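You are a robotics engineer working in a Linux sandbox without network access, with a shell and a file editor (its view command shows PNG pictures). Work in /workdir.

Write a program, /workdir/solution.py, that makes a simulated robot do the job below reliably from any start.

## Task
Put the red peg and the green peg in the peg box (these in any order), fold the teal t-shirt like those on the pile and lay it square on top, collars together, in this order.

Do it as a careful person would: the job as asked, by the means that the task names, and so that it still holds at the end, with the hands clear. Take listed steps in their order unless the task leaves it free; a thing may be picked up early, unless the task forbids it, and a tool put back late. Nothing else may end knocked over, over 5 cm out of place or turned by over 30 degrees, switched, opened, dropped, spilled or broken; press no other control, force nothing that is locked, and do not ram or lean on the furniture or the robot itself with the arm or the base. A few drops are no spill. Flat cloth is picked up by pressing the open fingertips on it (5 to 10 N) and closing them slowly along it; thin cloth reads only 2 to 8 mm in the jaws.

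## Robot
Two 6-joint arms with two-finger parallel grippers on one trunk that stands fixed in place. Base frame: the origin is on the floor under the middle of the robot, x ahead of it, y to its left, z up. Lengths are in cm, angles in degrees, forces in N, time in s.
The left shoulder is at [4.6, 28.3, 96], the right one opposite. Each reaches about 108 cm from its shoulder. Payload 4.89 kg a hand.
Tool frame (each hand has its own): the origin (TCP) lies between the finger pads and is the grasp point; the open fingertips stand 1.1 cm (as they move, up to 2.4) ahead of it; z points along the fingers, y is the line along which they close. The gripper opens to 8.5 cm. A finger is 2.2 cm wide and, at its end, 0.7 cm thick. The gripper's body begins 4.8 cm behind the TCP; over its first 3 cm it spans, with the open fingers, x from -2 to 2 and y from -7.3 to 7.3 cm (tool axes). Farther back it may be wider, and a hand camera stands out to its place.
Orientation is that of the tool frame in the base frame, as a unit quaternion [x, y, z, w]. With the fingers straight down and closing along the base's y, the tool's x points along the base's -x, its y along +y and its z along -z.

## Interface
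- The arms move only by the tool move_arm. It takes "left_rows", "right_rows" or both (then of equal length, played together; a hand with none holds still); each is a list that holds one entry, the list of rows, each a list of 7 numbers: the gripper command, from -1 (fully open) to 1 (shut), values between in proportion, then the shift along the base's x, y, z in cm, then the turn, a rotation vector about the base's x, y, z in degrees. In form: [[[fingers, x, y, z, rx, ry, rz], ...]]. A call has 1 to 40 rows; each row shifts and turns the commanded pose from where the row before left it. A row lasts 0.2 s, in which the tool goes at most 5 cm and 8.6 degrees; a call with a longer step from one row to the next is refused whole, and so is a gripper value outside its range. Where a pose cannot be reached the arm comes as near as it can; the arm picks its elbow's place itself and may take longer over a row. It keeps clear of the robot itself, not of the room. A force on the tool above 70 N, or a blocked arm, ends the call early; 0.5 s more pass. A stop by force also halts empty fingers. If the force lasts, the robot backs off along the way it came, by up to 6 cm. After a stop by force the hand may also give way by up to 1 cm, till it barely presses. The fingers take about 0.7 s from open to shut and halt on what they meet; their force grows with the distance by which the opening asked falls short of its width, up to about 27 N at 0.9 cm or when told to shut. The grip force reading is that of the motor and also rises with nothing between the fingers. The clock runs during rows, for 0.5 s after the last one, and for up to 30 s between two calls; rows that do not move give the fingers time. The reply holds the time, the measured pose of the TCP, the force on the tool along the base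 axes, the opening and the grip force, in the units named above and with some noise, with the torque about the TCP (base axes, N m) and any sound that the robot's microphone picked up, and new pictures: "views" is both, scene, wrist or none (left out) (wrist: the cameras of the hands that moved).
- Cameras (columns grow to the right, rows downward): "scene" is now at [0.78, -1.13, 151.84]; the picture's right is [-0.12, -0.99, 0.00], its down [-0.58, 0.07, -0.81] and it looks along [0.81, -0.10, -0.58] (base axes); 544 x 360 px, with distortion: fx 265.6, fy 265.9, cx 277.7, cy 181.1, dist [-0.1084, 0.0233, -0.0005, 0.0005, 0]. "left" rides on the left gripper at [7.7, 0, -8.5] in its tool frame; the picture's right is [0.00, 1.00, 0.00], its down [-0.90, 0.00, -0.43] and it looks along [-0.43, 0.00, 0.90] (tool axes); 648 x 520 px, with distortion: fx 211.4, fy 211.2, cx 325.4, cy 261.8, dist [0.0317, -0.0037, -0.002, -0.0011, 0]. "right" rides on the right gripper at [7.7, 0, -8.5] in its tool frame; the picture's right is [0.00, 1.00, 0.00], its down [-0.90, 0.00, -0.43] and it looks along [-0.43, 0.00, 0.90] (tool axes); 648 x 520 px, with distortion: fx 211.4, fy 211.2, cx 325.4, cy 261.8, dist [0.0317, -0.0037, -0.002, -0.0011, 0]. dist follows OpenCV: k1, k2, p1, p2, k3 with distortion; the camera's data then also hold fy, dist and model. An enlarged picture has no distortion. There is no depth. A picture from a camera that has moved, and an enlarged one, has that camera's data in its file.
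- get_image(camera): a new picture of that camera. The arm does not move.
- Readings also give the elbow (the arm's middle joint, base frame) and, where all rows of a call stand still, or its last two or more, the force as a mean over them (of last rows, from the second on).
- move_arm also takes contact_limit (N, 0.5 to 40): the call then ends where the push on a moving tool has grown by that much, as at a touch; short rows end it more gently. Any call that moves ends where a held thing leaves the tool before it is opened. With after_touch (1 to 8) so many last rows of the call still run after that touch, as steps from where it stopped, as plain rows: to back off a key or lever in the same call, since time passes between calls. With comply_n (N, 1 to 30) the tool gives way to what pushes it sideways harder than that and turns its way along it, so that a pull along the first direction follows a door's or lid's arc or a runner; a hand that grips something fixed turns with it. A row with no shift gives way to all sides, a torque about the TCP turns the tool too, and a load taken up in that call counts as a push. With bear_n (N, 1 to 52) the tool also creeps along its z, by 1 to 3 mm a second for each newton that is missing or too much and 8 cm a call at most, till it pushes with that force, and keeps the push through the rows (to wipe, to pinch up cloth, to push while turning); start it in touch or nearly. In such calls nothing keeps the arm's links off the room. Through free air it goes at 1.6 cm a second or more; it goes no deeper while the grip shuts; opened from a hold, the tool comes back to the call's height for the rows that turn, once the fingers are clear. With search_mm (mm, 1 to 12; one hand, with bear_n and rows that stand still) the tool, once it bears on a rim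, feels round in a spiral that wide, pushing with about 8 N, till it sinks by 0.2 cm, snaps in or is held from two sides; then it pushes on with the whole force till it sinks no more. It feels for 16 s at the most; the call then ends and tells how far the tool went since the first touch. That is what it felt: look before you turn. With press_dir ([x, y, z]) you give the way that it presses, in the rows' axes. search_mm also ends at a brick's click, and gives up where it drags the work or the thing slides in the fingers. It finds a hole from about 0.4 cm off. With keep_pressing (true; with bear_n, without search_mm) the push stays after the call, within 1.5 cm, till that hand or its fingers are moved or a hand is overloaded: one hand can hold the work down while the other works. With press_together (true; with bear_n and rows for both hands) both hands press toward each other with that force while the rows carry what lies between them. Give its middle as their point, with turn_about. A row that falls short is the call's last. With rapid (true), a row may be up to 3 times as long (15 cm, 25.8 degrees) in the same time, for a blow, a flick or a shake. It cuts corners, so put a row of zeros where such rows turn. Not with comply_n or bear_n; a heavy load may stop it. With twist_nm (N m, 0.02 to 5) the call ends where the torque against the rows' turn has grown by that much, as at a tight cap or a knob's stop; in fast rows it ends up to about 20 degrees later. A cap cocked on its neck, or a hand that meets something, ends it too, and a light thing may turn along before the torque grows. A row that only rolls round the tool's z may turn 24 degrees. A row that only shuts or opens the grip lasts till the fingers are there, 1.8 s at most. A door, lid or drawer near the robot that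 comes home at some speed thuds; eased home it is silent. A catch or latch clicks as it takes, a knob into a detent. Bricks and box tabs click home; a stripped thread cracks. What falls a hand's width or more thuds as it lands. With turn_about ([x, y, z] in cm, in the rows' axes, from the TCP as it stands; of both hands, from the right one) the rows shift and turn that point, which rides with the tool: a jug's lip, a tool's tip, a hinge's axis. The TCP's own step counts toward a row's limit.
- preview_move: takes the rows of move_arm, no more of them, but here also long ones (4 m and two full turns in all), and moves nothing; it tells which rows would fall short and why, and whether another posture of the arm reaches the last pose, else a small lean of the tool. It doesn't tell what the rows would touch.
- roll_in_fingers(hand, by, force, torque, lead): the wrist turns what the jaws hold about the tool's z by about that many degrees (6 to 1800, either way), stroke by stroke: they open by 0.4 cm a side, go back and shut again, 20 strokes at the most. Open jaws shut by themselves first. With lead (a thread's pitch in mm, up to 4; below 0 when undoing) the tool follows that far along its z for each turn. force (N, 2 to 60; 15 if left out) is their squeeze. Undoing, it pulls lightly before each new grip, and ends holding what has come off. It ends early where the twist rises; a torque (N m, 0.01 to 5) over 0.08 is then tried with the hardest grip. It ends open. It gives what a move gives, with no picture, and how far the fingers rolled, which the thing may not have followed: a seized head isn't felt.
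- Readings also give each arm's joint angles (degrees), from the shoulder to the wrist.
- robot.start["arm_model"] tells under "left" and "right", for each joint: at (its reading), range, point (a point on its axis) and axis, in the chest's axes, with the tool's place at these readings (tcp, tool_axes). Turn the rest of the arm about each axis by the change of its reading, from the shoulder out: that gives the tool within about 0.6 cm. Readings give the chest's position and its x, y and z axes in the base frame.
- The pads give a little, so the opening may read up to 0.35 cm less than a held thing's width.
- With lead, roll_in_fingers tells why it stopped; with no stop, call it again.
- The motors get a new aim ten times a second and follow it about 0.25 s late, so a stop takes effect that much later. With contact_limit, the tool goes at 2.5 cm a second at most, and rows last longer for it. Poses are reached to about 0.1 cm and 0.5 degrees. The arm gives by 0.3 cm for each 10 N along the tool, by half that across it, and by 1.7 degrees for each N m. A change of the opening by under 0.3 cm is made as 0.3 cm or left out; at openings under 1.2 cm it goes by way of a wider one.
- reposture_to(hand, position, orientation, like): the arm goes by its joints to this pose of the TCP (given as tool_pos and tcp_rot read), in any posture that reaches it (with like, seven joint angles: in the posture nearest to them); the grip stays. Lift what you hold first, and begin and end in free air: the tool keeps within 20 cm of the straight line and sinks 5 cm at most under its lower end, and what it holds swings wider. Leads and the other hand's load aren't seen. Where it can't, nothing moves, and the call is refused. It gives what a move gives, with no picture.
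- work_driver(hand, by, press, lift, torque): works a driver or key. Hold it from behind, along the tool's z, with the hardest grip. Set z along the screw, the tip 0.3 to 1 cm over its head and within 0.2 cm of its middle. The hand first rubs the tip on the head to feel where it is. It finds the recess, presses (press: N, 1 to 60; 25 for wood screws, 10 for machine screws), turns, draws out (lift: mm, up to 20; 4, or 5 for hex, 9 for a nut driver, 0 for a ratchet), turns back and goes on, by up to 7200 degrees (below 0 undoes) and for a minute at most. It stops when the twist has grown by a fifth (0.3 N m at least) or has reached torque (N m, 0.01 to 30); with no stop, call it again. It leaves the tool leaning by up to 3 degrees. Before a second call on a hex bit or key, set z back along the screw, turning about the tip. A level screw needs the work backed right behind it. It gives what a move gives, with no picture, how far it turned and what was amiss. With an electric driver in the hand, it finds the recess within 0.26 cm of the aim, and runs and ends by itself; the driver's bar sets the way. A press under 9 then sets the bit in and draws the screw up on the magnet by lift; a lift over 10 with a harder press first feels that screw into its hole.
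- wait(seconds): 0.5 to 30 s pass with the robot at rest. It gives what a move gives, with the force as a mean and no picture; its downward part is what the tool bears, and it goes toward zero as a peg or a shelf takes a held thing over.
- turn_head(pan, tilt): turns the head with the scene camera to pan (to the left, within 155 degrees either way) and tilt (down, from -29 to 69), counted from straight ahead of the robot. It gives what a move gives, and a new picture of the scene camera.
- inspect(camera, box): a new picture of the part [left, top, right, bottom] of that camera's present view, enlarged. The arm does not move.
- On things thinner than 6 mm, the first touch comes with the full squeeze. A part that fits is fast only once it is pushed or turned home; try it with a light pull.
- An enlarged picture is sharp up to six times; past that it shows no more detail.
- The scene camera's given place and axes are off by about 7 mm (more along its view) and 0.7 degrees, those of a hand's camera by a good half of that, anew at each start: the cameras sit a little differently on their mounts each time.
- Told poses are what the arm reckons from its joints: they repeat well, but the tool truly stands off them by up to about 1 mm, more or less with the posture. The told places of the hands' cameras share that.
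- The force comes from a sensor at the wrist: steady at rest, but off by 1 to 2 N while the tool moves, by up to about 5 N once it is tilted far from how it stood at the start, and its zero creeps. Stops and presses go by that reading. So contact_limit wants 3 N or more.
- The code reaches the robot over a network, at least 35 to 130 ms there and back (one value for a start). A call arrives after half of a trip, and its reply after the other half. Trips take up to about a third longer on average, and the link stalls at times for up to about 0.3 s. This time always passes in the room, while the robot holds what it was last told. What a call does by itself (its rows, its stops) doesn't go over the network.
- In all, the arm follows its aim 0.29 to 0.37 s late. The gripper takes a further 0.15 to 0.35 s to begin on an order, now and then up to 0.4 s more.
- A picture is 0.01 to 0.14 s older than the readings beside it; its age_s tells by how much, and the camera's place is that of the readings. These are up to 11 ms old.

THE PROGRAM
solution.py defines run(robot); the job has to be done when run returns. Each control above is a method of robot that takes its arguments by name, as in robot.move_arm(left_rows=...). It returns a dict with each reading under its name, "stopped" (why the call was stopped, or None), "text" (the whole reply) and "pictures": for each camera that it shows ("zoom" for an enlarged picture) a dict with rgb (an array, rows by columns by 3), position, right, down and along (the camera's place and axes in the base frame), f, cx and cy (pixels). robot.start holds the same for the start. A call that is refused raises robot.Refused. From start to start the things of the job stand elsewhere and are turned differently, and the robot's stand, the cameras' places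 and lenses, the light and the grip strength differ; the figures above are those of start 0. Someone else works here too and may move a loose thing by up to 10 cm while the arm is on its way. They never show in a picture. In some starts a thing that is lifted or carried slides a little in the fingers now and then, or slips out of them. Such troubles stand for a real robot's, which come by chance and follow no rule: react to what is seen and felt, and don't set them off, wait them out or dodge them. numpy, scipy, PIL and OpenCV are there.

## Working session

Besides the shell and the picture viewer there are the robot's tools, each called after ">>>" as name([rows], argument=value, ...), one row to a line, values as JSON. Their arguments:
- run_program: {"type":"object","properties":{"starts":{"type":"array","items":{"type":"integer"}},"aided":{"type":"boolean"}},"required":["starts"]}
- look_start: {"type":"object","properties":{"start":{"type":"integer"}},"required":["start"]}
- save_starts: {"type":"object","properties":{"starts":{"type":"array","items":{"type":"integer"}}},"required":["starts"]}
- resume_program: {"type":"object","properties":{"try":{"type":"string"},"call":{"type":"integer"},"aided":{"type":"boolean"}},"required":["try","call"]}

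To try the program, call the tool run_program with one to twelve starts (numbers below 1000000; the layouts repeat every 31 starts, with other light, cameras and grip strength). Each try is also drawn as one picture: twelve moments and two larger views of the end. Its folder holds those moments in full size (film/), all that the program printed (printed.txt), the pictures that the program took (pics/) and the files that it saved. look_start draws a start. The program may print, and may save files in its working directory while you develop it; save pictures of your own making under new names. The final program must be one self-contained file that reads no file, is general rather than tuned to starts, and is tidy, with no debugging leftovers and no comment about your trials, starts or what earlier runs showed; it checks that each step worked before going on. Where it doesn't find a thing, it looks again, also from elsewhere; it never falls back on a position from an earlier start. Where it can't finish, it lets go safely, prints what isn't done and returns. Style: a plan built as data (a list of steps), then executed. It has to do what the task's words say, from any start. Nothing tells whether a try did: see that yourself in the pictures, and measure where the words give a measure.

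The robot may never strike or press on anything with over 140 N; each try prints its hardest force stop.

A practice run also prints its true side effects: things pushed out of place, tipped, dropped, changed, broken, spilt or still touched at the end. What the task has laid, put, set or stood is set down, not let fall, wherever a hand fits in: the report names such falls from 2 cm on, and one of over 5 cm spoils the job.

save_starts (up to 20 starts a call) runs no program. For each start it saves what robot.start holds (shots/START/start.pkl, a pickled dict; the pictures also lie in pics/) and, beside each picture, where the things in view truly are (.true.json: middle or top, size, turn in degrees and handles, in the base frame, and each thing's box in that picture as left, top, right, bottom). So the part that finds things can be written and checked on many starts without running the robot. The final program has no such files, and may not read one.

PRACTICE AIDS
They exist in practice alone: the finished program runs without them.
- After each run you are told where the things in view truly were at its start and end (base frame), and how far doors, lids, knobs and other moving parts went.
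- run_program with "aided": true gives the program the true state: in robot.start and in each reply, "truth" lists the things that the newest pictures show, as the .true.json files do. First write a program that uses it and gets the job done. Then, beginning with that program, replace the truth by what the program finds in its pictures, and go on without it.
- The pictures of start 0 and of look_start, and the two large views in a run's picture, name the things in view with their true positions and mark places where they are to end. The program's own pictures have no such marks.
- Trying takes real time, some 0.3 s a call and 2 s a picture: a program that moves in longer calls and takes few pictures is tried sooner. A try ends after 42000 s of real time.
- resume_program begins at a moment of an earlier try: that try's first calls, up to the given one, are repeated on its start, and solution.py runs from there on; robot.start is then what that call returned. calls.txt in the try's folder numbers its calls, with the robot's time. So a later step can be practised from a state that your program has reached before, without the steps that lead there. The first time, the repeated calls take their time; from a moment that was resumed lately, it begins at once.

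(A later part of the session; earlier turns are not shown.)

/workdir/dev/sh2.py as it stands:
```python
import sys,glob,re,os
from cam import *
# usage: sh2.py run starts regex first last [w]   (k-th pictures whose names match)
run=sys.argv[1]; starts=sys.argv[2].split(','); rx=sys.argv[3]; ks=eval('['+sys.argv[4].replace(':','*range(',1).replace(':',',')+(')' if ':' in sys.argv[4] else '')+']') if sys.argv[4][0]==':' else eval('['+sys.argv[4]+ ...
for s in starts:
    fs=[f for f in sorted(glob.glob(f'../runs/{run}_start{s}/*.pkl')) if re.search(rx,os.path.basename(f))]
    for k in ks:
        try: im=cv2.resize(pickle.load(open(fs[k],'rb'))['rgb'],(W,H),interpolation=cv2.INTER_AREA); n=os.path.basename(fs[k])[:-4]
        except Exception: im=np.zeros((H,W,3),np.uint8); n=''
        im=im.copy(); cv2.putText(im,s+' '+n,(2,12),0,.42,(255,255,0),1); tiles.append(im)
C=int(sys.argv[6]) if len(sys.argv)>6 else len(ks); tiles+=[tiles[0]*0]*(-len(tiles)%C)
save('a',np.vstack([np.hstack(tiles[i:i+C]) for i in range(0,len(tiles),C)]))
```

```bash
cd /workdir/dev; for s in 0 2; do echo == $s; sed -n '/STEP spread/,/STEP push/p' ../runs/015_start$s/log.txt | grep -v "ZOOM" | cut -c1-170; done; rm -f ../tmp/a.png; python3 tv2.py 015 0,2,3,4,5,11 'see_hem|fit_shirt' 0,1,2,3,4,5,6 -4 56 -32 32 3 7
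```

```text
== 0
STEP spread the shirt call 69
71 PIC 071_trail right t0.0 [[86.0,-16.1,74.6],[88.5,-11.5,74.2],[92.4,-17.2,74.1],[91.3,0.8,74.7]] [95.4,-10.0,74.2] 82.1
73 pinch.press n4 t110.2 r384 l[90.3,0.1,76.6] F[-0.0,1.0,2.0] o3.19  
74 pinch.press n2 t111.3 r412 l[90.3,0.1,76.6] F[-1.0,0.0,5.0] o3.25  
75 pinch.press n2 t112.5 r441 l[90.3,0.1,76.6] F[-1.0,0.0,5.0] o3.25  
76 take_corner.pinch n5 t115.6 r516 l[90.3,-0.0,76.7] F[-0.0,-2.0,4.0] o0.23  
77 spread.trail n29 t122.1 r649 l[82.8,26.1,111.2] F[0.0,0.0,-0.0] o0.23  
80 PIC 080_trail right t0.0 [[87.2,16.9,74.4],[85.1,-0.3,74.2],[84.5,-1.7,74.1],[83.4,25.3,108.8]] [87.1,21.9,81.2] 110.0
82 pinch.press n4 t128.1 r769 r[85.4,-2.3,76.8] F[-1.0,-2.0,7.0] o3.25  
83 take_corner.pinch n5 t130.8 r860 r[85.4,-2.2,76.9] F[2.0,1.0,5.0] o0.35  
84 spread.lay_stretched n17 t135.0 r981 l[69.8,29.0,113.5] F[0.0,-2.0,0.0] o0.23 r[70.1,-21.0,113.1] F[0.0,2.0,-0.0] o0.35  
86 spread.lay_stretched n20 t140.0 r1138 l[105.9,27.4,77.8] F[0.0,-0.0,-2.0] o0.23 r[105.9,-16.1,78.1] F[0.0,-1.0,1.0] o0.35  
88 spread.lay_stretched n3 t141.5 r1179 r[106.0,-16.1,78.0] F[1.0,0.0,3.0] o4.52  
91 PIC 091_see_hem right t0.0 [[75.3,12.0,74.9],[82.0,-22.1,75.3],[110.2,-20.7,74.9],[106.9,26.3,75.7]] [96.8,1.9,74.2] 79.8
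   fit (F([78.2,-4.9],-169),0.29)
92 spread n3 t146.7 r1270 l[106.1,27.4,77.5] F[0.0,-0.0,-1.0] o4.52  
STEP turn it face down call 93
95 PIC 095_see_hem left t0.0 [[75.3,11.9,74.9],[82.0,-22.1,75.3],[110.2,-20.7,74.9],[108.1,26.6,75.3]] [96.8,1.9,74.2] 79.8
   fit (F([77.7,-5.4],-169),0.37)
97 pinch.press n4 t154.3 r1326 l[75.5,9.8,76.5] F[0.0,1.0,2.0] o3.25 r[81.6,-20.4,76.5] F[0.0,-0.0,3.0] o3.25  
98 pinch.press n2 t155.4 r1361 l[75.6,9.8,76.5] F[-0.0,1.0,5.0] o3.25 r[81.6,-20.4,76.5] F[-0.0,-0.0,5.0] o3.25  
99 pinch.press n2 t156.6 r1395 l[75.5,9.8,76.5] F[-0.0,1.0,5.0] o3.25 r[81.6,-20.4,76.5] F[-0.0,1.0,8.0] o3.28  
100 turn_over.pinch n5 t164.1 r1600 l[75.6,9.8,76.6] F[2.0,1.0,6.0] o0.81 r[81.7,-20.4,76.6] F[2.0,1.0,6.0] o0.20  
101 turn_over n21 t165.7 r1640 l[77.4,12.8,90.8] F[-0.0,0.0,-1.0] o0.00 r[81.7,-17.8,90.8] F[0.0,-0.0,-1.0] o0.20 stopped in row 4 (left hand): the held thing left the to
PRINT turn it face down: stopped in row 4 (left hand): the held thing left the tool; the commanded pose is now the measured one
103 let_go n5 t167.6 r1681 r[91.8,-8.0,90.8] F[-0.0,-0.0,-0.0] o0.20  
105 let_go n3 t173.0 r1795 r[92.0,-7.9,79.4] F[1.0,-0.0,1.0] o0.20  
107 let_go n3 t174.5 r1833 l[77.4,12.8,90.5] F[0.0,1.0,-0.0] o4.47 r[92.0,-7.9,79.1] F[0.0,0.0,0.0] o4.55  
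STEP turn it face down call 108
110 PIC 110_see_hem left t0.0 [[73.1,9.8,75.0],[91.3,-7.1,78.5],[110.1,-21.0,74.7],[106.9,25.8,75.1]] [95.8,1.0,74.2] 79.4
   fit (F([76.0,-6.5],-168),0.84)
PRINT turn it face down: the hem does not lie free
111 let_go n3 t179.3 r1881 l[76.6,4.0,116.1] F[-0.0,1.0,-1.0] o4.52 r[45.1,-51.9,107.3] F[1.0,0.0,-1.0] o4.52  
STEP push the pile back call 112
== 2
STEP spread the shirt call 56
58 PIC 058_trail left t0.0 [[76.0,23.9,74.6],[78.6,28.5,74.2],[82.4,22.8,74.1],[81.4,40.8,74.7]] [85.5,30.0,74.2] 82.1
60 pinch.press n4 t82.8 r350 l[80.5,39.2,76.7] F[-1.0,0.0,9.0] o3.24  
61 take_corner.pinch n5 t85.8 r439 l[80.5,39.1,76.8] F[1.0,-0.0,5.0] o0.29  
62 spread.trail n31 t92.9 r591 l[73.3,35.1,111.2] F[0.0,0.0,0.0] o0.29  
65 PIC 065_trail right t0.0 [[71.1,24.7,74.9],[77.6,15.0,74.1],[75.1,7.2,74.1],[73.7,34.6,109.1]] [72.2,30.6,82.7] 110.2
67 pinch.press n4 t99.1 r718 r[74.5,6.4,76.7] F[-1.0,-0.0,6.0] o3.20  
68 take_corner.pinch n5 t102.3 r795 r[74.6,6.4,76.8] F[1.0,1.0,5.0] o0.23  
69 spread.lay_stretched n19 t106.9 r907 l[60.4,38.1,113.5] F[0.0,-0.0,0.0] o0.29 r[60.2,-12.0,113.2] F[0.0,1.0,0.0] o0.20  
71 spread.lay_stretched n20 t111.8 r1039 l[97.3,36.1,78.0] F[0.0,-0.0,0.0] o0.29 r[96.7,-7.1,78.4] F[0.0,-0.0,1.0] o0.20  
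73 spread.lay_stretched n3 t113.3 r1089 r[96.9,-7.0,78.1] F[-0.0,0.0,0.0] o4.52  
76 PIC 076_see_hem right t0.0 [[61.5,27.0,75.0],[64.2,-8.0,75.3],[100.7,-11.3,75.3],[97.3,35.5,75.9]] [88.5,11.7,74.2] 77.0
   fit (F([61.8,9.1],-176),0.33)
77 spread n3 t117.9 r1192 l[97.3,36.2,77.7] F[0.0,0.0,1.0] o4.52  
STEP turn it face down call 78
80 PIC 080_see_hem left t0.0 [[61.5,27.0,75.0],[64.2,-8.0,75.3],[100.7,-11.3,75.3],[98.3,36.6,75.3]] [88.5,11.7,74.2] 77.0
   fit (F([62.6,9.3],-176),0.18)
82 pinch.press n4 t125.6 r1228 l[62.4,24.7,76.6] F[0.0,0.0,7.0] o3.20 r[64.6,-6.0,76.5] F[-0.0,-0.0,4.0] o3.16  
83 pinch.press n2 t126.8 r1245 l[62.4,24.7,76.6] F[0.0,0.0,7.0] o3.20 r[64.6,-6.0,76.5] F[-0.0,-0.0,6.0] o3.20  
84 turn_over.pinch n5 t129.7 r1318 l[62.4,24.7,76.7] F[2.0,0.0,5.0] o0.23 r[64.7,-5.9,76.6] F[1.0,0.0,6.0] o0.20  
85 turn_over n20 t134.5 r1483 l[52.3,28.8,126.2] F[0.0,-0.0,-0.0] o0.23 r[52.2,-2.6,126.2] F[-0.0,1.0,0.0] o0.20  
87 turn_over n24 t140.2 r1641 l[100.1,28.7,78.3] F[1.0,-0.0,2.0] o0.20 r[100.2,-2.6,78.3] F[-0.0,1.0,-1.0] o0.20  
89 turn_over n4 t142.5 r1695 l[100.3,28.7,82.9] F[2.0,-0.0,2.0] o3.00 r[100.3,-2.5,83.0] F[-1.0,0.0,-1.0] o3.00  
92 PIC 092_fit_shirt left t0.0 [[96.8,-6.0,74.3],[69.4,-24.0,74.6],[65.1,-13.9,74.8],[72.5,24.7,75.8]] [58.3,13.1,74.3] 77.6
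   fit (F([46.1,-18.3],33),0.64)
PRINT turn it face down: the shirt does not lie flat
93 let_go n3 t147.7 r1760 l[66.9,13.2,116.1] F[1.0,0.0,1.0] o4.52 r[45.0,-52.0,107.1] F[-0.0,-0.0,-0.0] o4.52  
STEP turn it face down call 94
96 PIC 096_see_hem left t0.0 [[96.8,-6.0,74.3],[69.4,-24.0,74.6],[65.1,-13.9,74.8],[72.5,24.7,75.8]] [58.3,13.1,74.3] 77.6
   fit (F([68.6,-29.0],178),0.75)
PRINT turn it face down: the hem does not lie free
97 let_go n3 t151.5 r1771 l[66.9,13.1,116.1] F[1.0,0.0,1.0] o4.52 r[45.0,-52.0,107.1] F[-0.0,-0.0,-0.0] o4.52  
STEP push the pile back call 98
```

View /workdir/tmp/a.png

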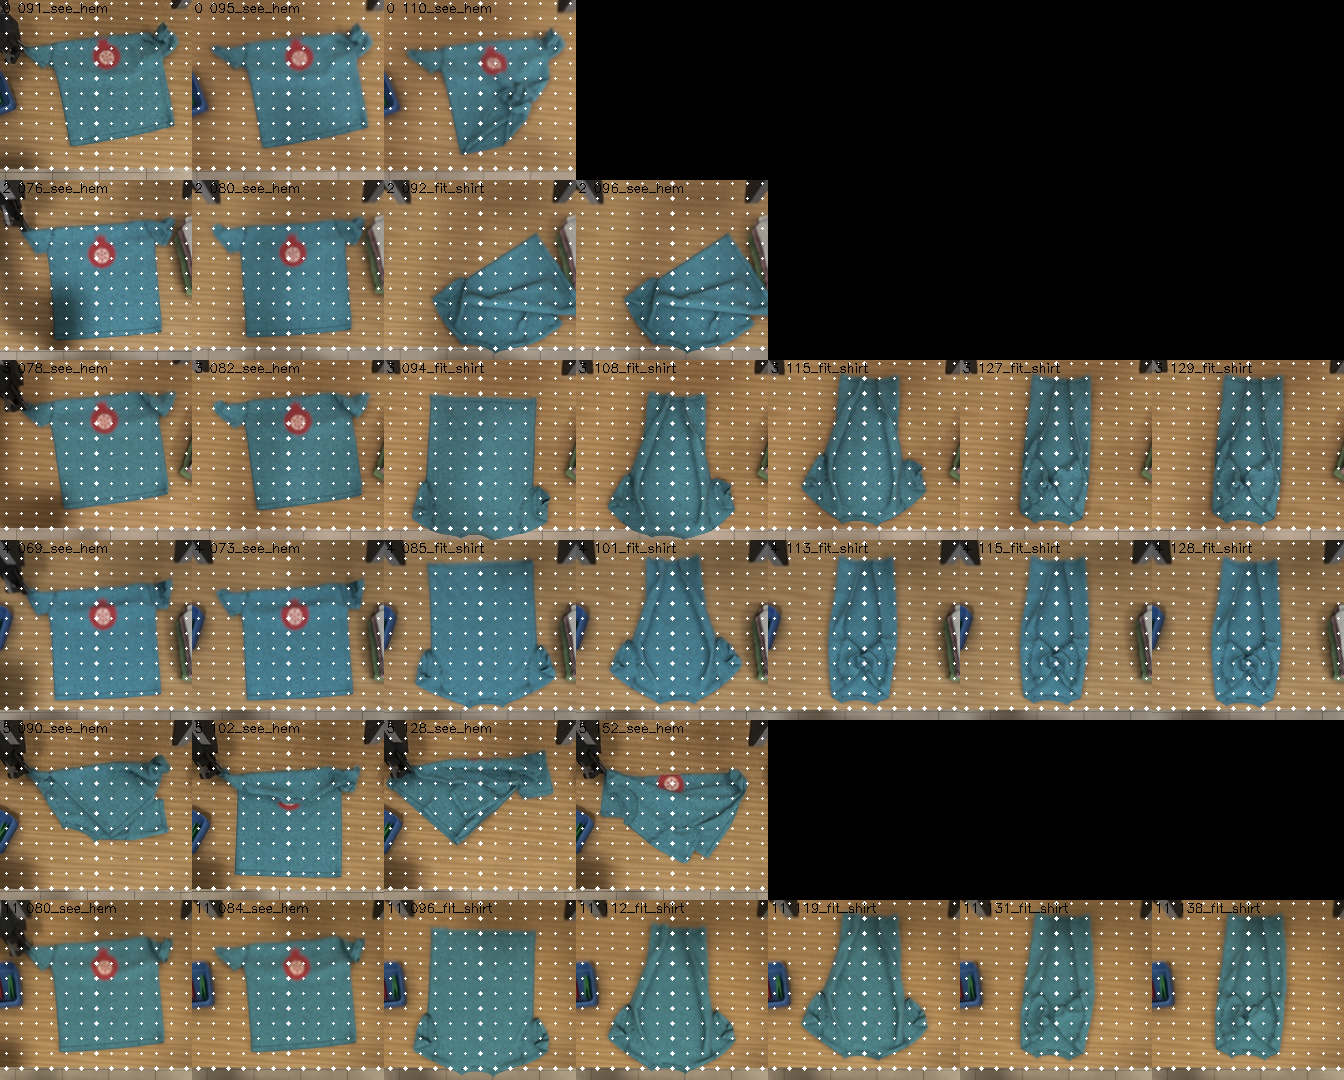

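```bash
cd /workdir/dev; grep ZOOM ../runs/015_start2/log.txt | tail -7; grep -B1 -A12 "STEP turn it face" ../runs/015_start0/log.txt | grep ZOOM; rm -f ../tmp/a.png; python3 sh2.py 015 0,2,3 'z_turn_over' 0,1,2 480
```

```text
74 ZOOM [[61.5,27.0,75.0],[64.2,-8.0,75.3],[96.5,-8.2,78.3],[97.3,35.5,75.9]] [88.5,11.7,74.2] 78.8
78 ZOOM [[61.5,27.0,75.0],[64.2,-8.0,75.3],[100.7,-11.3,75.3],[98.3,36.6,75.3]] [88.5,11.7,74.2] 77.0
86 ZOOM [[52.2,30.4,125.1],[51.5,-4.1,124.4],[49.2,-7.5,87.0],[51.7,31.5,85.1]] [53.6,12.5,77.9] 125.3
88 ZOOM [[100.8,30.4,77.0],[100.5,-4.1,76.4],[66.8,-13.0,74.8],[64.4,30.4,75.8]] [56.7,12.8,73.7] 77.5
90 ZOOM [[104.2,30.6,74.5],[99.6,-4.2,80.5],[66.8,-13.0,74.8],[64.4,30.4,75.8]] [56.7,12.8,73.7] 80.8
94 ZOOM [[96.8,-6.0,74.3],[69.4,-24.0,74.6],[65.1,-13.9,74.8],[72.5,24.7,75.8]] [58.3,13.1,74.3] 77.6
98 ZOOM [[96.8,-6.0,74.3],[69.4,-24.0,74.6],[65.1,-13.9,74.8],[72.5,24.7,75.8]] [58.3,13.1,74.3] 77.6
93 ZOOM [[75.3,11.9,74.9],[82.0,-22.1,75.3],[110.2,-20.7,74.9],[108.1,26.6,75.3]] [96.8,1.9,74.2] 79.8
102 ZOOM [[73.1,9.8,74.9],[81.9,-19.2,89.2],[110.1,-21.0,74.7],[106.9,25.8,75.1]] [95.8,1.0,74.2] 89.4
104 ZOOM [[73.1,9.8,75.0],[91.2,-9.2,89.1],[110.1,-21.0,74.7],[106.9,25.8,75.1]] [95.8,1.0,74.2] 89.4
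108 ZOOM [[73.1,9.8,75.0],[89.5,-7.9,78.0],[110.1,-21.0,74.7],[106.9,25.8,75.1]] [95.8,1.0,74.2] 79.4
112 ZOOM [[73.1,9.8,75.0],[91.3,-7.1,78.5],[110.1,-21.0,74.7],[106.9,25.8,75.1]] [95.8,1.0,74.2] 79.4
```

View /workdir/tmp/a.png

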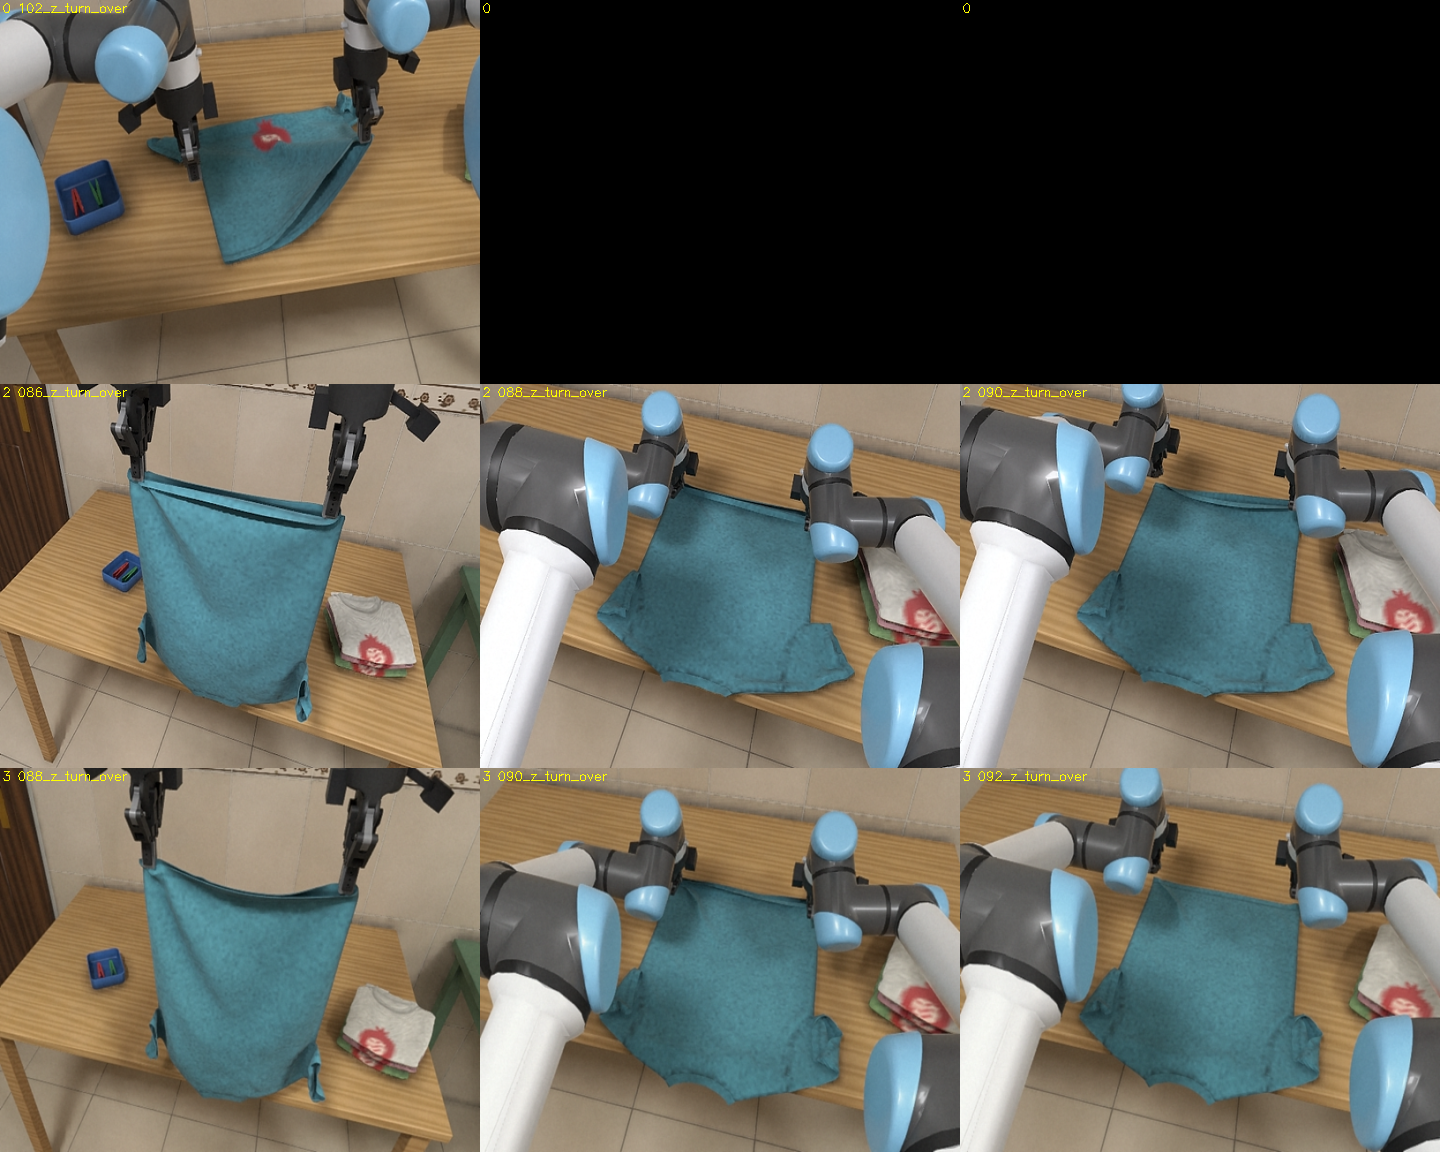

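```bash
cd /workdir/dev; for s in 3 4; do echo == $s; sed -n '/STEP fold it in half/,/STEP push/p' ../runs/015_start$s/log.txt | grep -v "PIC" | cut -c1-150; done; rm -f ../tmp/a.png; python3 sh2.py 015 3,4,11 'z_(fold_half|lay_collar|release|stack)' :0:10 320 5
```

```text
== 3
STEP fold it in half call 127
   fit (F([64.5,9.5],-4),0.42)
131 pinch.press n4 t239.0 r3357 l[68.1,18.7,76.8] F[0.0,0.0,6.0] o4.00 r[66.7,0.3,76.7] F[1.0,-1.0,7.0] o4.05  
132 fold_half.pinch n5 t246.6 r3565 l[68.1,18.7,76.9] F[1.0,-0.0,7.0] o0.32 r[66.8,0.2,76.9] F[1.0,-0.0,4.0] o0.20  
135 fold_half n11 t249.6 r3650 l[58.6,19.5,94.2] F[0.0,-0.0,0.0] o0.27 r[57.1,0.4,94.2] F[0.0,0.0,-0.0] o0.20  
136 ZOOM [[93.1,9.6,75.5],[92.9,5.1,75.3],[61.6,9.7,82.1],[62.1,11.1,84.1]] [56.1,10.1,92.1] 93.5
138 fold_half.lay_collar n11 t252.8 r3723 l[91.2,17.2,78.9] F[0.0,-0.0,1.0] o0.24 r[89.7,-2.1,78.9] F[0.0,0.0,1.0] o0.20  
141 ZOOM [[93.2,9.7,75.3],[93.0,5.2,75.2],[79.5,8.2,74.5],[80.4,13.7,75.1]] [90.6,7.4,77.5] 79.0
142 lay_collar.release n5 t254.6 r3765 l[93.6,16.7,78.0] F[0.0,0.0,0.0] o7.00 r[92.1,-2.2,78.0] F[0.0,-0.0,0.0] o7.04  
145 lay_collar.release n3 t256.1 r3797 l[97.4,16.5,77.6] F[-0.0,-0.0,-0.0] o7.00 r[96.0,-2.4,77.6] F[-1.0,-0.0,1.0] o7.07  
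   fit (F([82.4,7.0],2),0.78)
   packet (R([83.5,8.1],2,21.4x24.0),1.94)
PRINT (ignored) measure_packet the fold is not square
STEP bring the pile within reach call 149
   fit (F([87.1,-32.7],-22),0.58)
   track R([87.1,-32.7],-22,23.4x21.5) err [-0.0,-0.0] -0 tilt 0 z 79.2
153 slide_pile.touch n12 t265.8 r3867 r[87.1,-32.8,81.4] F[2.0,-1.0,0.0] o8.04 stopped in row 7 (right hand): the force on the tool changed by as much
   touch 80.19
154 fetch_pile.slide_pile n16 t269.7 r3901 r[73.1,-18.7,81.0] F[4.0,-2.0,5.0] o8.16  
   fit (F([72.9,-18.6],-3),0.43)
   track R([72.9,-18.6],-3,23.4x21.5) err [-0.4,0.3] -2 tilt 0 z 79.2
STEP lay the shirt on the pile call 156
   fit (F([82.4,7.0],2),0.78)
   packet (R([83.6,7.9],2,21.1x23.7),2.18)
PRINT (ignored) measure_packet the fold is not square
160 pinch.press n4 t278.6 r3992 l[93.0,16.9,76.9] F[0.0,-1.0,8.0] o4.28 r[93.7,-2.2,77.0] F[1.0,1.0,8.0] o4.20  
161 stack.pinch n5 t282.6 r4120 l[93.1,17.0,77.1] F[1.0,-1.0,6.0] o0.36 r[93.6,-2.3,77.1] F[0.0,1.0,6.0] o0.20  
164 stack n8 t285.0 r4189 l[81.8,16.9,92.2] F[1.0,-0.0,0.0] o0.36 r[82.6,-3.0,91.9] F[1.0,0.0,-1.0] o0.20  
167 ZOOM [[85.5,12.2,88.4],[86.7,12.4,76.9],[81.5,8.1,77.0],[80.5,13.4,77.3]] [84.0,7.1,90.1] 92.7
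169 stack n29 t291.7 r4355 l[81.5,-9.8,84.7] F[0.0,-0.0,1.0] o0.36 r[80.6,-29.2,84.7] F[1.0,0.0,1.0] o0.20  
172 ZOOM [[81.6,-16.6,81.2],[63.1,-4.5,74.2],[64.9,-30.2,75.8],[69.2,-11.9,83.5]] [82.1,-20.0,82.4] 85.7
173 stack.release n5 t293.6 r4403 l[84.1,-10.2,84.0] F[1.0,-0.0,0.0] o7.04 r[83.1,-29.0,84.1] F[1.0,0.0,0.0] o7.04  
176 stack.release n3 t295.0 r4431 l[87.8,-10.3,83.7] F[0.0,0.0,0.0] o7.04 r[87.1,-29.2,83.7] F[-0.0,0.0,0.0] o7.04  
   fit (F([71.8,-16.0],-17),0.87)
   packet (R([73.6,-17.7],-17,18.6x23.9),5.56)
PRINT (ignored) measure_packet the fold is not square
PRINT (ignored) check_stack the shirt is not square on the pile
STEP push the pile back call 180
== 4
STEP fold it in half call 113
   fit (F([59.2,-4.2],-4),0.60)
117 pinch.press n4 t206.3 r2928 l[61.9,4.0,76.8] F[-1.0,0.0,6.0] o3.44 r[60.8,-13.0,76.8] F[0.0,2.0,4.0] o3.40  
118 pinch.press n2 t207.6 r2950 l[62.0,4.0,76.8] F[-1.0,0.0,8.0] o3.48 r[60.8,-13.0,76.7] F[1.0,2.0,7.0] o3.40  
119 fold_half.pinch n5 t214.9 r3102 l[62.1,4.0,76.9] F[1.0,0.0,5.0] o0.00 r[60.9,-13.0,76.8] F[2.0,1.0,6.0] o0.00  
122 fold_half.pinch n4 t218.6 r3209 l[62.0,4.0,76.8] F[-1.0,1.0,6.0] o3.44 r[60.8,-13.0,76.7] F[0.0,1.0,4.0] o3.48  
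PRINT fold it in half: a hand caught no cloth
125 let_go n3 t221.3 r3286 l[62.0,3.9,76.6] F[-1.0,1.0,6.0] o4.56 r[60.9,-13.0,76.5] F[0.0,1.0,6.0] o4.52  
126 ZOOM [[106.0,-6.1,75.7],[106.1,-8.9,75.6],[72.3,-5.1,77.0],[71.3,-6.4,75.1]] [61.5,-4.2,74.2] 78.0
STEP fold it in half call 126
   fit (F([58.5,-4.6],-3),0.62)
130 pinch.press n4 t228.5 r3342 l[61.9,3.8,76.8] F[-0.0,1.0,6.0] o3.40 r[61.2,-13.3,76.8] F[-0.0,1.0,5.0] o3.40  
131 pinch.press n2 t229.7 r3364 l[61.9,3.8,76.8] F[-0.0,1.0,8.0] o3.40 r[61.2,-13.3,76.7] F[0.0,1.0,7.0] o3.40  
132 fold_half.pinch n5 t233.1 r3463 l[62.0,3.8,76.9] F[1.0,1.0,7.0] o0.20 r[61.3,-13.4,76.9] F[2.0,2.0,6.0] o0.20  
135 fold_half n11 t236.3 r3559 l[53.0,4.6,94.2] F[1.0,-0.0,0.0] o0.20 r[52.3,-13.2,94.2] F[0.0,2.0,0.0] o0.20  
136 ZOOM [[87.1,-4.9,75.7],[87.3,-7.8,75.6],[58.3,-4.4,83.9],[55.8,-5.5,83.5]] [51.0,-3.6,92.3] 93.8
138 fold_half.lay_collar n12 t239.6 r3659 l[86.3,3.1,78.9] F[-1.0,0.0,1.0] o0.20 r[85.5,-14.8,78.9] F[-0.0,2.0,1.0] o0.20  
141 ZOOM [[87.3,-4.8,75.5],[87.4,-8.1,75.4],[75.7,-10.5,75.8],[76.7,-3.6,74.5]] [84.6,-5.1,77.5] 78.8
142 lay_collar.release n5 t241.7 r3712 l[88.8,2.8,78.0] F[-1.0,0.0,0.0] o7.04 r[88.1,-14.7,78.0] F[0.0,1.0,1.0] o7.00  
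145 lay_collar.release n3 t243.7 r3752 l[92.7,2.6,77.6] F[-0.0,1.0,1.0] o7.04 r[92.0,-14.9,77.6] F[0.0,1.0,0.0] o7.00  
   fit (F([76.7,-5.3],-12),0.72)
   packet (R([78.1,-5.6],-12,21.2x21.5),3.02)
PRINT (ignored) measure_packet the fold is not square
STEP bring the pile within reach call 149
   see pile R([78.4,-43.5],0,23.2x21.2) err [-0.3,0.2] -3 tilt 0 z 79.2
   fit (F([78.2,-43.7],2),0.62)
   track R([78.2,-43.7],2,23.2x21.2) err [-0.5,0.0] -1 tilt 0 z 79.2
155 slide_pile.touch n12 t254.3 r3799 r[78.3,-43.7,81.4] F[1.0,0.0,0.0] o8.04 stopped in row 8 (right hand): the force on the tool changed by as much 
   touch 80.11
156 fetch_pile.slide_pile n13 t257.6 r3827 r[67.0,-32.8,81.0] F[3.0,-2.0,5.0] o8.08  
   fit (F([67.0,-33.5],-0),0.40)
   track R([67.0,-33.5],-0,23.2x21.2) err [-0.8,-0.2] -2 tilt 0 z 79.2
STEP lay the shirt on the pile call 158
   fit (F([76.7,-5.3],-12),0.72)
   packet (R([78.1,-5.6],-12,21.2x21.7),3.05)
PRINT (ignored) measure_packet the fold is not square
162 pinch.press n4 t265.9 r3916 l[89.3,1.2,77.0] F[-1.0,1.0,10.0] o5.04 r[86.0,-14.3,76.8] F[-0.0,0.0,8.0] o5.08  
163 stack.pinch n5 t267.7 r4001 l[89.3,1.2,77.3] F[-3.0,0.0,9.0] o0.40 r[85.9,-14.3,77.2] F[-1.0,2.0,8.0] o0.44  
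166 stack n7 t270.1 r4082 l[78.0,4.0,91.5] F[-0.0,-0.0,0.0] o0.36 r[74.7,-12.3,91.6] F[2.0,2.0,-0.0] o0.40  
169 ZOOM [[82.3,-8.0,80.4],[78.5,-8.3,88.3],[74.2,-10.1,78.5],[76.6,-3.5,76.6]] [77.3,-3.5,90.5] 93.3
171 stack n30 t277.2 r4294 l[74.6,-23.8,84.4] F[-1.0,-0.0,1.0] o0.36 r[74.6,-40.7,84.7] F[-1.0,2.0,1.0] o0.40  
174 ZOOM [[63.0,-28.2,80.8],[74.7,-35.4,81.0],[64.6,-38.8,82.7],[59.4,-16.9,74.1]] [75.4,-31.6,83.8] 86.5
175 stack.release n5 t279.9 r4363 l[77.2,-24.3,84.0] F[-1.0,1.0,0.0] o7.00 r[77.2,-40.6,84.0] F[-0.0,1.0,1.0] o7.00  
178 stack.release n3 t281.5 r4400 l[81.0,-24.2,83.4] F[-0.0,0.0,0.0] o7.00 r[81.2,-40.6,83.7] F[1.0,1.0,0.0] o7.00  
   fit (F([65.6,-33.7],15),0.76)
   packet (R([65.8,-32.2],15,22.6x24.2),3.03)
PRINT (ignored) measure_packet the fold is not square
PRINT (ignored) check_stack the shirt is not square on the pile
STEP push the pile back call 182
```

View /workdir/tmp/a.png

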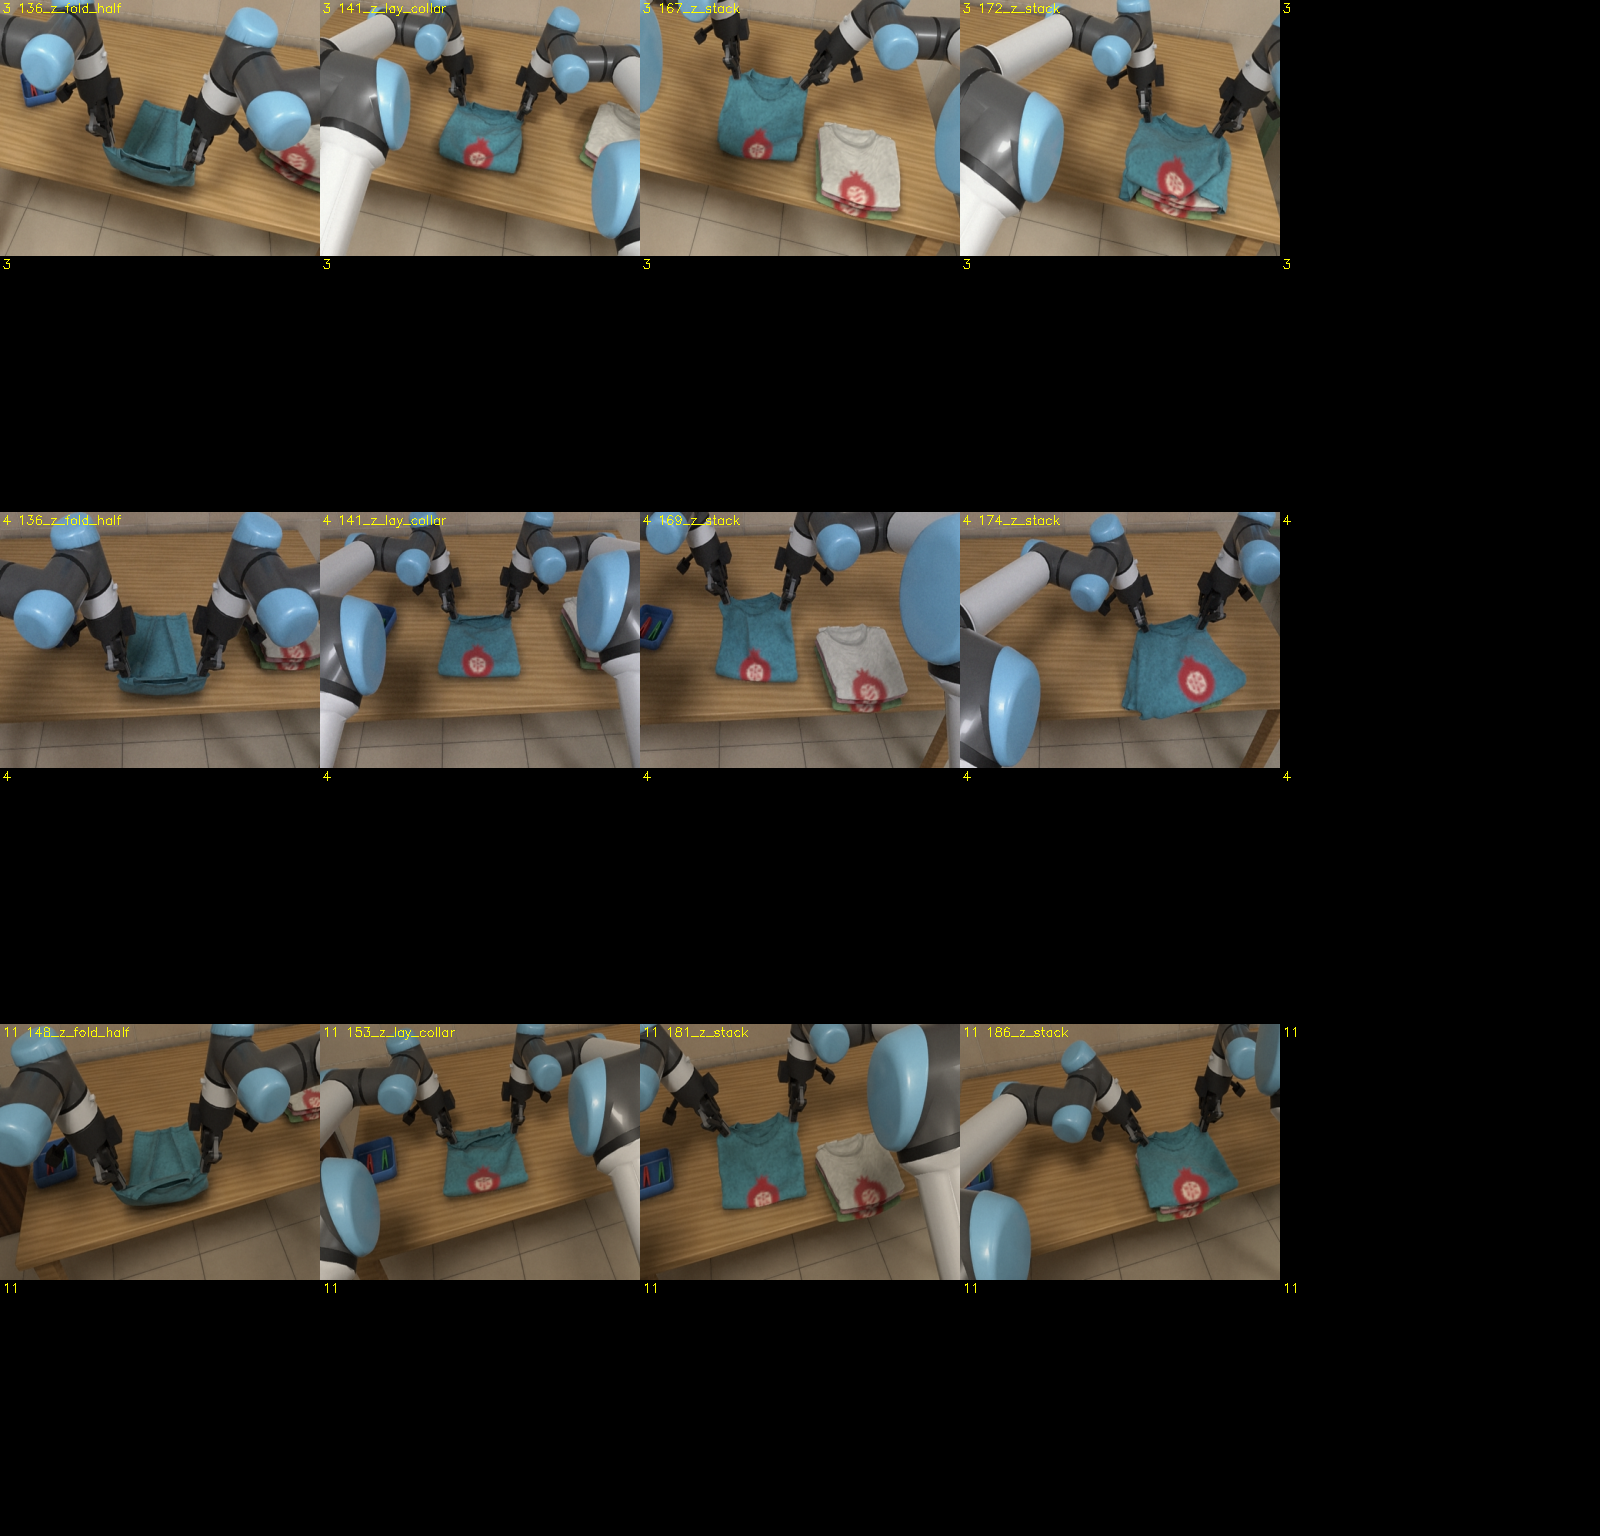

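```bash
cd /workdir/dev; sed -n '/STEP fold it in half/,/STEP push/p' ../runs/015_start11/log.txt | grep -v "PIC" | cut -c1-150; rm -f ../tmp/a.png; python3 tv2.py 015 3,4,11 'fit_shirt' -1 -3 53 -15 15 9 3; cp ../tmp/a.png ../tmp/b.png; python3 tv2.py 015 3,4,11 'measure_packet' 0 3 37 -17 17 9 3 75.5; python3 -c "
import cv2,numpy as np
a=cv2.imread('../tmp/a.png'); b=cv2.imread('../tmp/b.png'); h=max(a.shape[0],b.shape[0]); p=lambda x:np.pad(x,((0,h-x.shape[0]),(0,0),(0,0))); cv2.imwrite('../tmp/a.png',np.hstack([p(b),p(a)]))"
```

```text
STEP fold it in half call 138
   fit (F([66.2,-3.6],-4),0.72)
142 pinch.press n4 t254.1 r3441 l[69.9,5.6,76.7] F[0.0,1.0,6.0] o4.00 r[68.4,-13.2,76.7] F[-0.0,0.0,4.0] o4.03  
143 pinch.press n2 t255.2 r3475 l[69.9,5.6,76.6] F[1.0,2.0,8.0] o4.00 r[68.5,-13.2,76.7] F[0.0,-0.0,6.0] o4.09  
144 fold_half.pinch n5 t262.7 r3710 l[69.9,5.7,76.9] F[1.0,-0.0,6.0] o0.31 r[68.5,-13.2,76.9] F[0.0,-0.0,4.0] o0.31  
147 fold_half n11 t265.6 r3772 l[59.0,6.7,94.2] F[1.0,-0.0,1.0] o0.31 r[57.6,-12.8,94.3] F[1.0,0.0,0.0] o0.31  
148 ZOOM [[92.6,-4.2,75.7],[91.9,-8.0,76.3],[62.1,-3.1,82.8],[61.7,-2.0,83.7]] [56.5,-2.7,92.4] 93.2
150 fold_half.lay_collar n11 t268.6 r3843 l[88.9,4.5,78.9] F[0.0,-1.0,2.0] o0.31 r[87.5,-15.0,78.8] F[1.0,0.0,1.0] o0.31  
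153 ZOOM [[92.7,-4.3,75.7],[91.9,-7.9,76.3],[81.1,-5.6,75.4],[81.6,-3.5,75.0]] [86.8,-4.9,77.6] 78.1
154 lay_collar.release n5 t270.4 r3905 l[91.4,4.2,78.0] F[1.0,-0.0,1.0] o7.03 r[90.0,-15.0,78.1] F[1.0,0.0,0.0] o7.00  
157 lay_collar.release n3 t271.8 r3953 l[95.1,4.0,77.6] F[-0.0,1.0,3.0] o7.03 r[93.9,-15.2,77.6] F[1.0,0.0,0.0] o7.00  
   fit (F([81.5,-5.0],-0),0.67)
   packet (R([83.6,-4.7],-0,19.6x22.0),3.83)
PRINT (ignored) measure_packet the fold is not square
STEP bring the pile within reach call 161
   see pile R([94.4,-56.6],3,23.1x21.3) err [-0.2,-0.7] -1 tilt 0 z 79.2
   fit (F([94.1,-56.5],1),0.68)
   track R([94.1,-56.5],1,23.1x21.3) err [-0.5,-0.6] -3 tilt 0 z 79.2
167 slide_pile.touch n12 t282.4 r4016 r[94.2,-56.4,81.5] F[0.0,0.0,-0.0] o8.01 stopped in row 7 (right hand): the force on the tool changed by as much
   touch 80.21
168 fetch_pile.slide_pile n26 t288.3 r4067 r[69.4,-30.1,81.0] F[2.0,-2.0,5.0] o8.09  
   fit (F([70.2,-31.0],-0),0.42)
   track R([70.2,-31.0],-0,23.1x21.3) err [-0.3,-0.7] -2 tilt 0 z 79.2
STEP lay the shirt on the pile call 170
   fit (F([81.6,-4.9],-0),0.68)
   packet (R([83.3,-4.7],-0,20.5x22.1),2.98)
PRINT (ignored) measure_packet the fold is not square
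174 pinch.press n4 t296.3 r4137 l[92.8,3.9,76.8] F[1.0,1.0,9.0] o5.01 r[92.7,-14.1,76.7] F[1.0,-0.0,7.0] o5.04  
175 stack.pinch n5 t298.5 r4201 l[92.9,4.1,77.0] F[1.0,1.0,8.0] o0.39 r[92.7,-14.2,77.0] F[-0.0,-0.0,7.0] o0.64  
178 stack n7 t300.7 r4262 l[81.3,4.4,91.2] F[1.0,0.0,3.0] o0.39 r[81.2,-14.6,91.3] F[1.0,0.0,-0.0] o0.59  
181 ZOOM [[81.4,-3.5,90.2],[82.2,-8.0,89.8],[80.2,-5.9,78.4],[81.1,-4.1,78.9]] [80.9,-4.8,90.2] 92.0
183 stack n30 t307.6 r4432 l[77.7,-21.7,84.4] F[1.0,0.0,3.0] o0.39 r[77.6,-40.8,84.7] F[0.0,0.0,0.0] o0.59  
186 ZOOM [[78.8,-29.5,83.7],[79.0,-34.4,82.6],[66.5,-31.8,82.4],[65.5,-29.3,80.8]] [78.2,-31.3,83.6] 85.5
187 stack.release n5 t309.4 r4472 l[80.3,-22.2,83.9] F[1.0,1.0,4.0] o7.00 r[80.1,-40.6,84.1] F[0.0,0.0,0.0] o7.00  
190 stack.release n3 t310.8 r4497 l[84.1,-22.0,83.5] F[0.0,1.0,4.0] o7.03 r[84.1,-40.7,83.7] F[0.0,0.0,0.0] o7.00  
   fit (F([68.5,-32.0],2),0.73)
   packet (R([70.3,-31.5],2,19.7x22.7),4.02)
PRINT (ignored) measure_packet the fold is not square
PRINT (ignored) check_stack the shirt is not square on the pile
STEP push the pile back call 194
```

View /workdir/tmp/a.png

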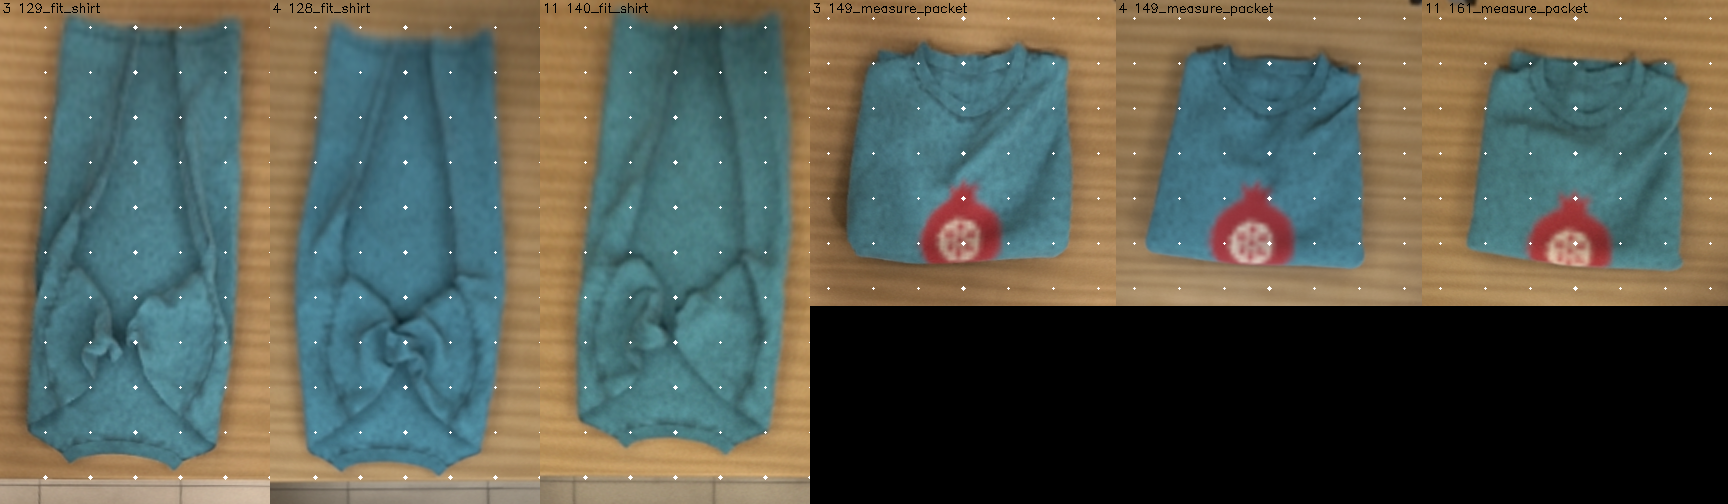

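```bash
cd /workdir/dev; rm -f ../tmp/*.png; python3 tv2.py 015 3,4,11 'fit_shirt' 0 -8 30 -28 28 9 3; cp ../tmp/a.png ../tmp/b.png; python3 tv2.py 015 3,11,4 'fit_shirt' 2 -3 35 -28 28 9 3; cp ../tmp/a.png ../tmp/c.png;  python3 tv2.py 014 0,2,3,4,11 'fit_shirt' 1 -3 50 -17 17 8 5; python3 -c "
import cv2,numpy as np
I=[cv2.imread('../tmp/%s.png'%n) for n in 'bca']; w=max(i.shape[1] for i in I); cv2.imwrite('../tmp/a.png',np.vstack([np.pad(i,((0,0),(0,w-i.shape[1]),(0,0))) for i in I]))"; for s in 3 4 11; do grep "fold_in (" ../runs/015_start$s/log.txt | tr '\n' ' '; echo; done
```

```text
   fold_in (1,44.20,17.04)    fold_in (-1,44.20,17.21)    fold_in (1,15.00,18.13)    fold_in (-1,15.00,20.01) 
   fold_in (1,44.20,16.98)    fold_in (-1,44.20,16.81)    fold_in (1,15.00,21.41)    fold_in (-1,15.00,20.88) 
   fold_in (1,44.20,16.70)    fold_in (-1,44.20,16.79)    fold_in (1,15.00,18.47)    fold_in (-1,15.00,20.78)    fold_in (-1,21.00,13.12) 
```

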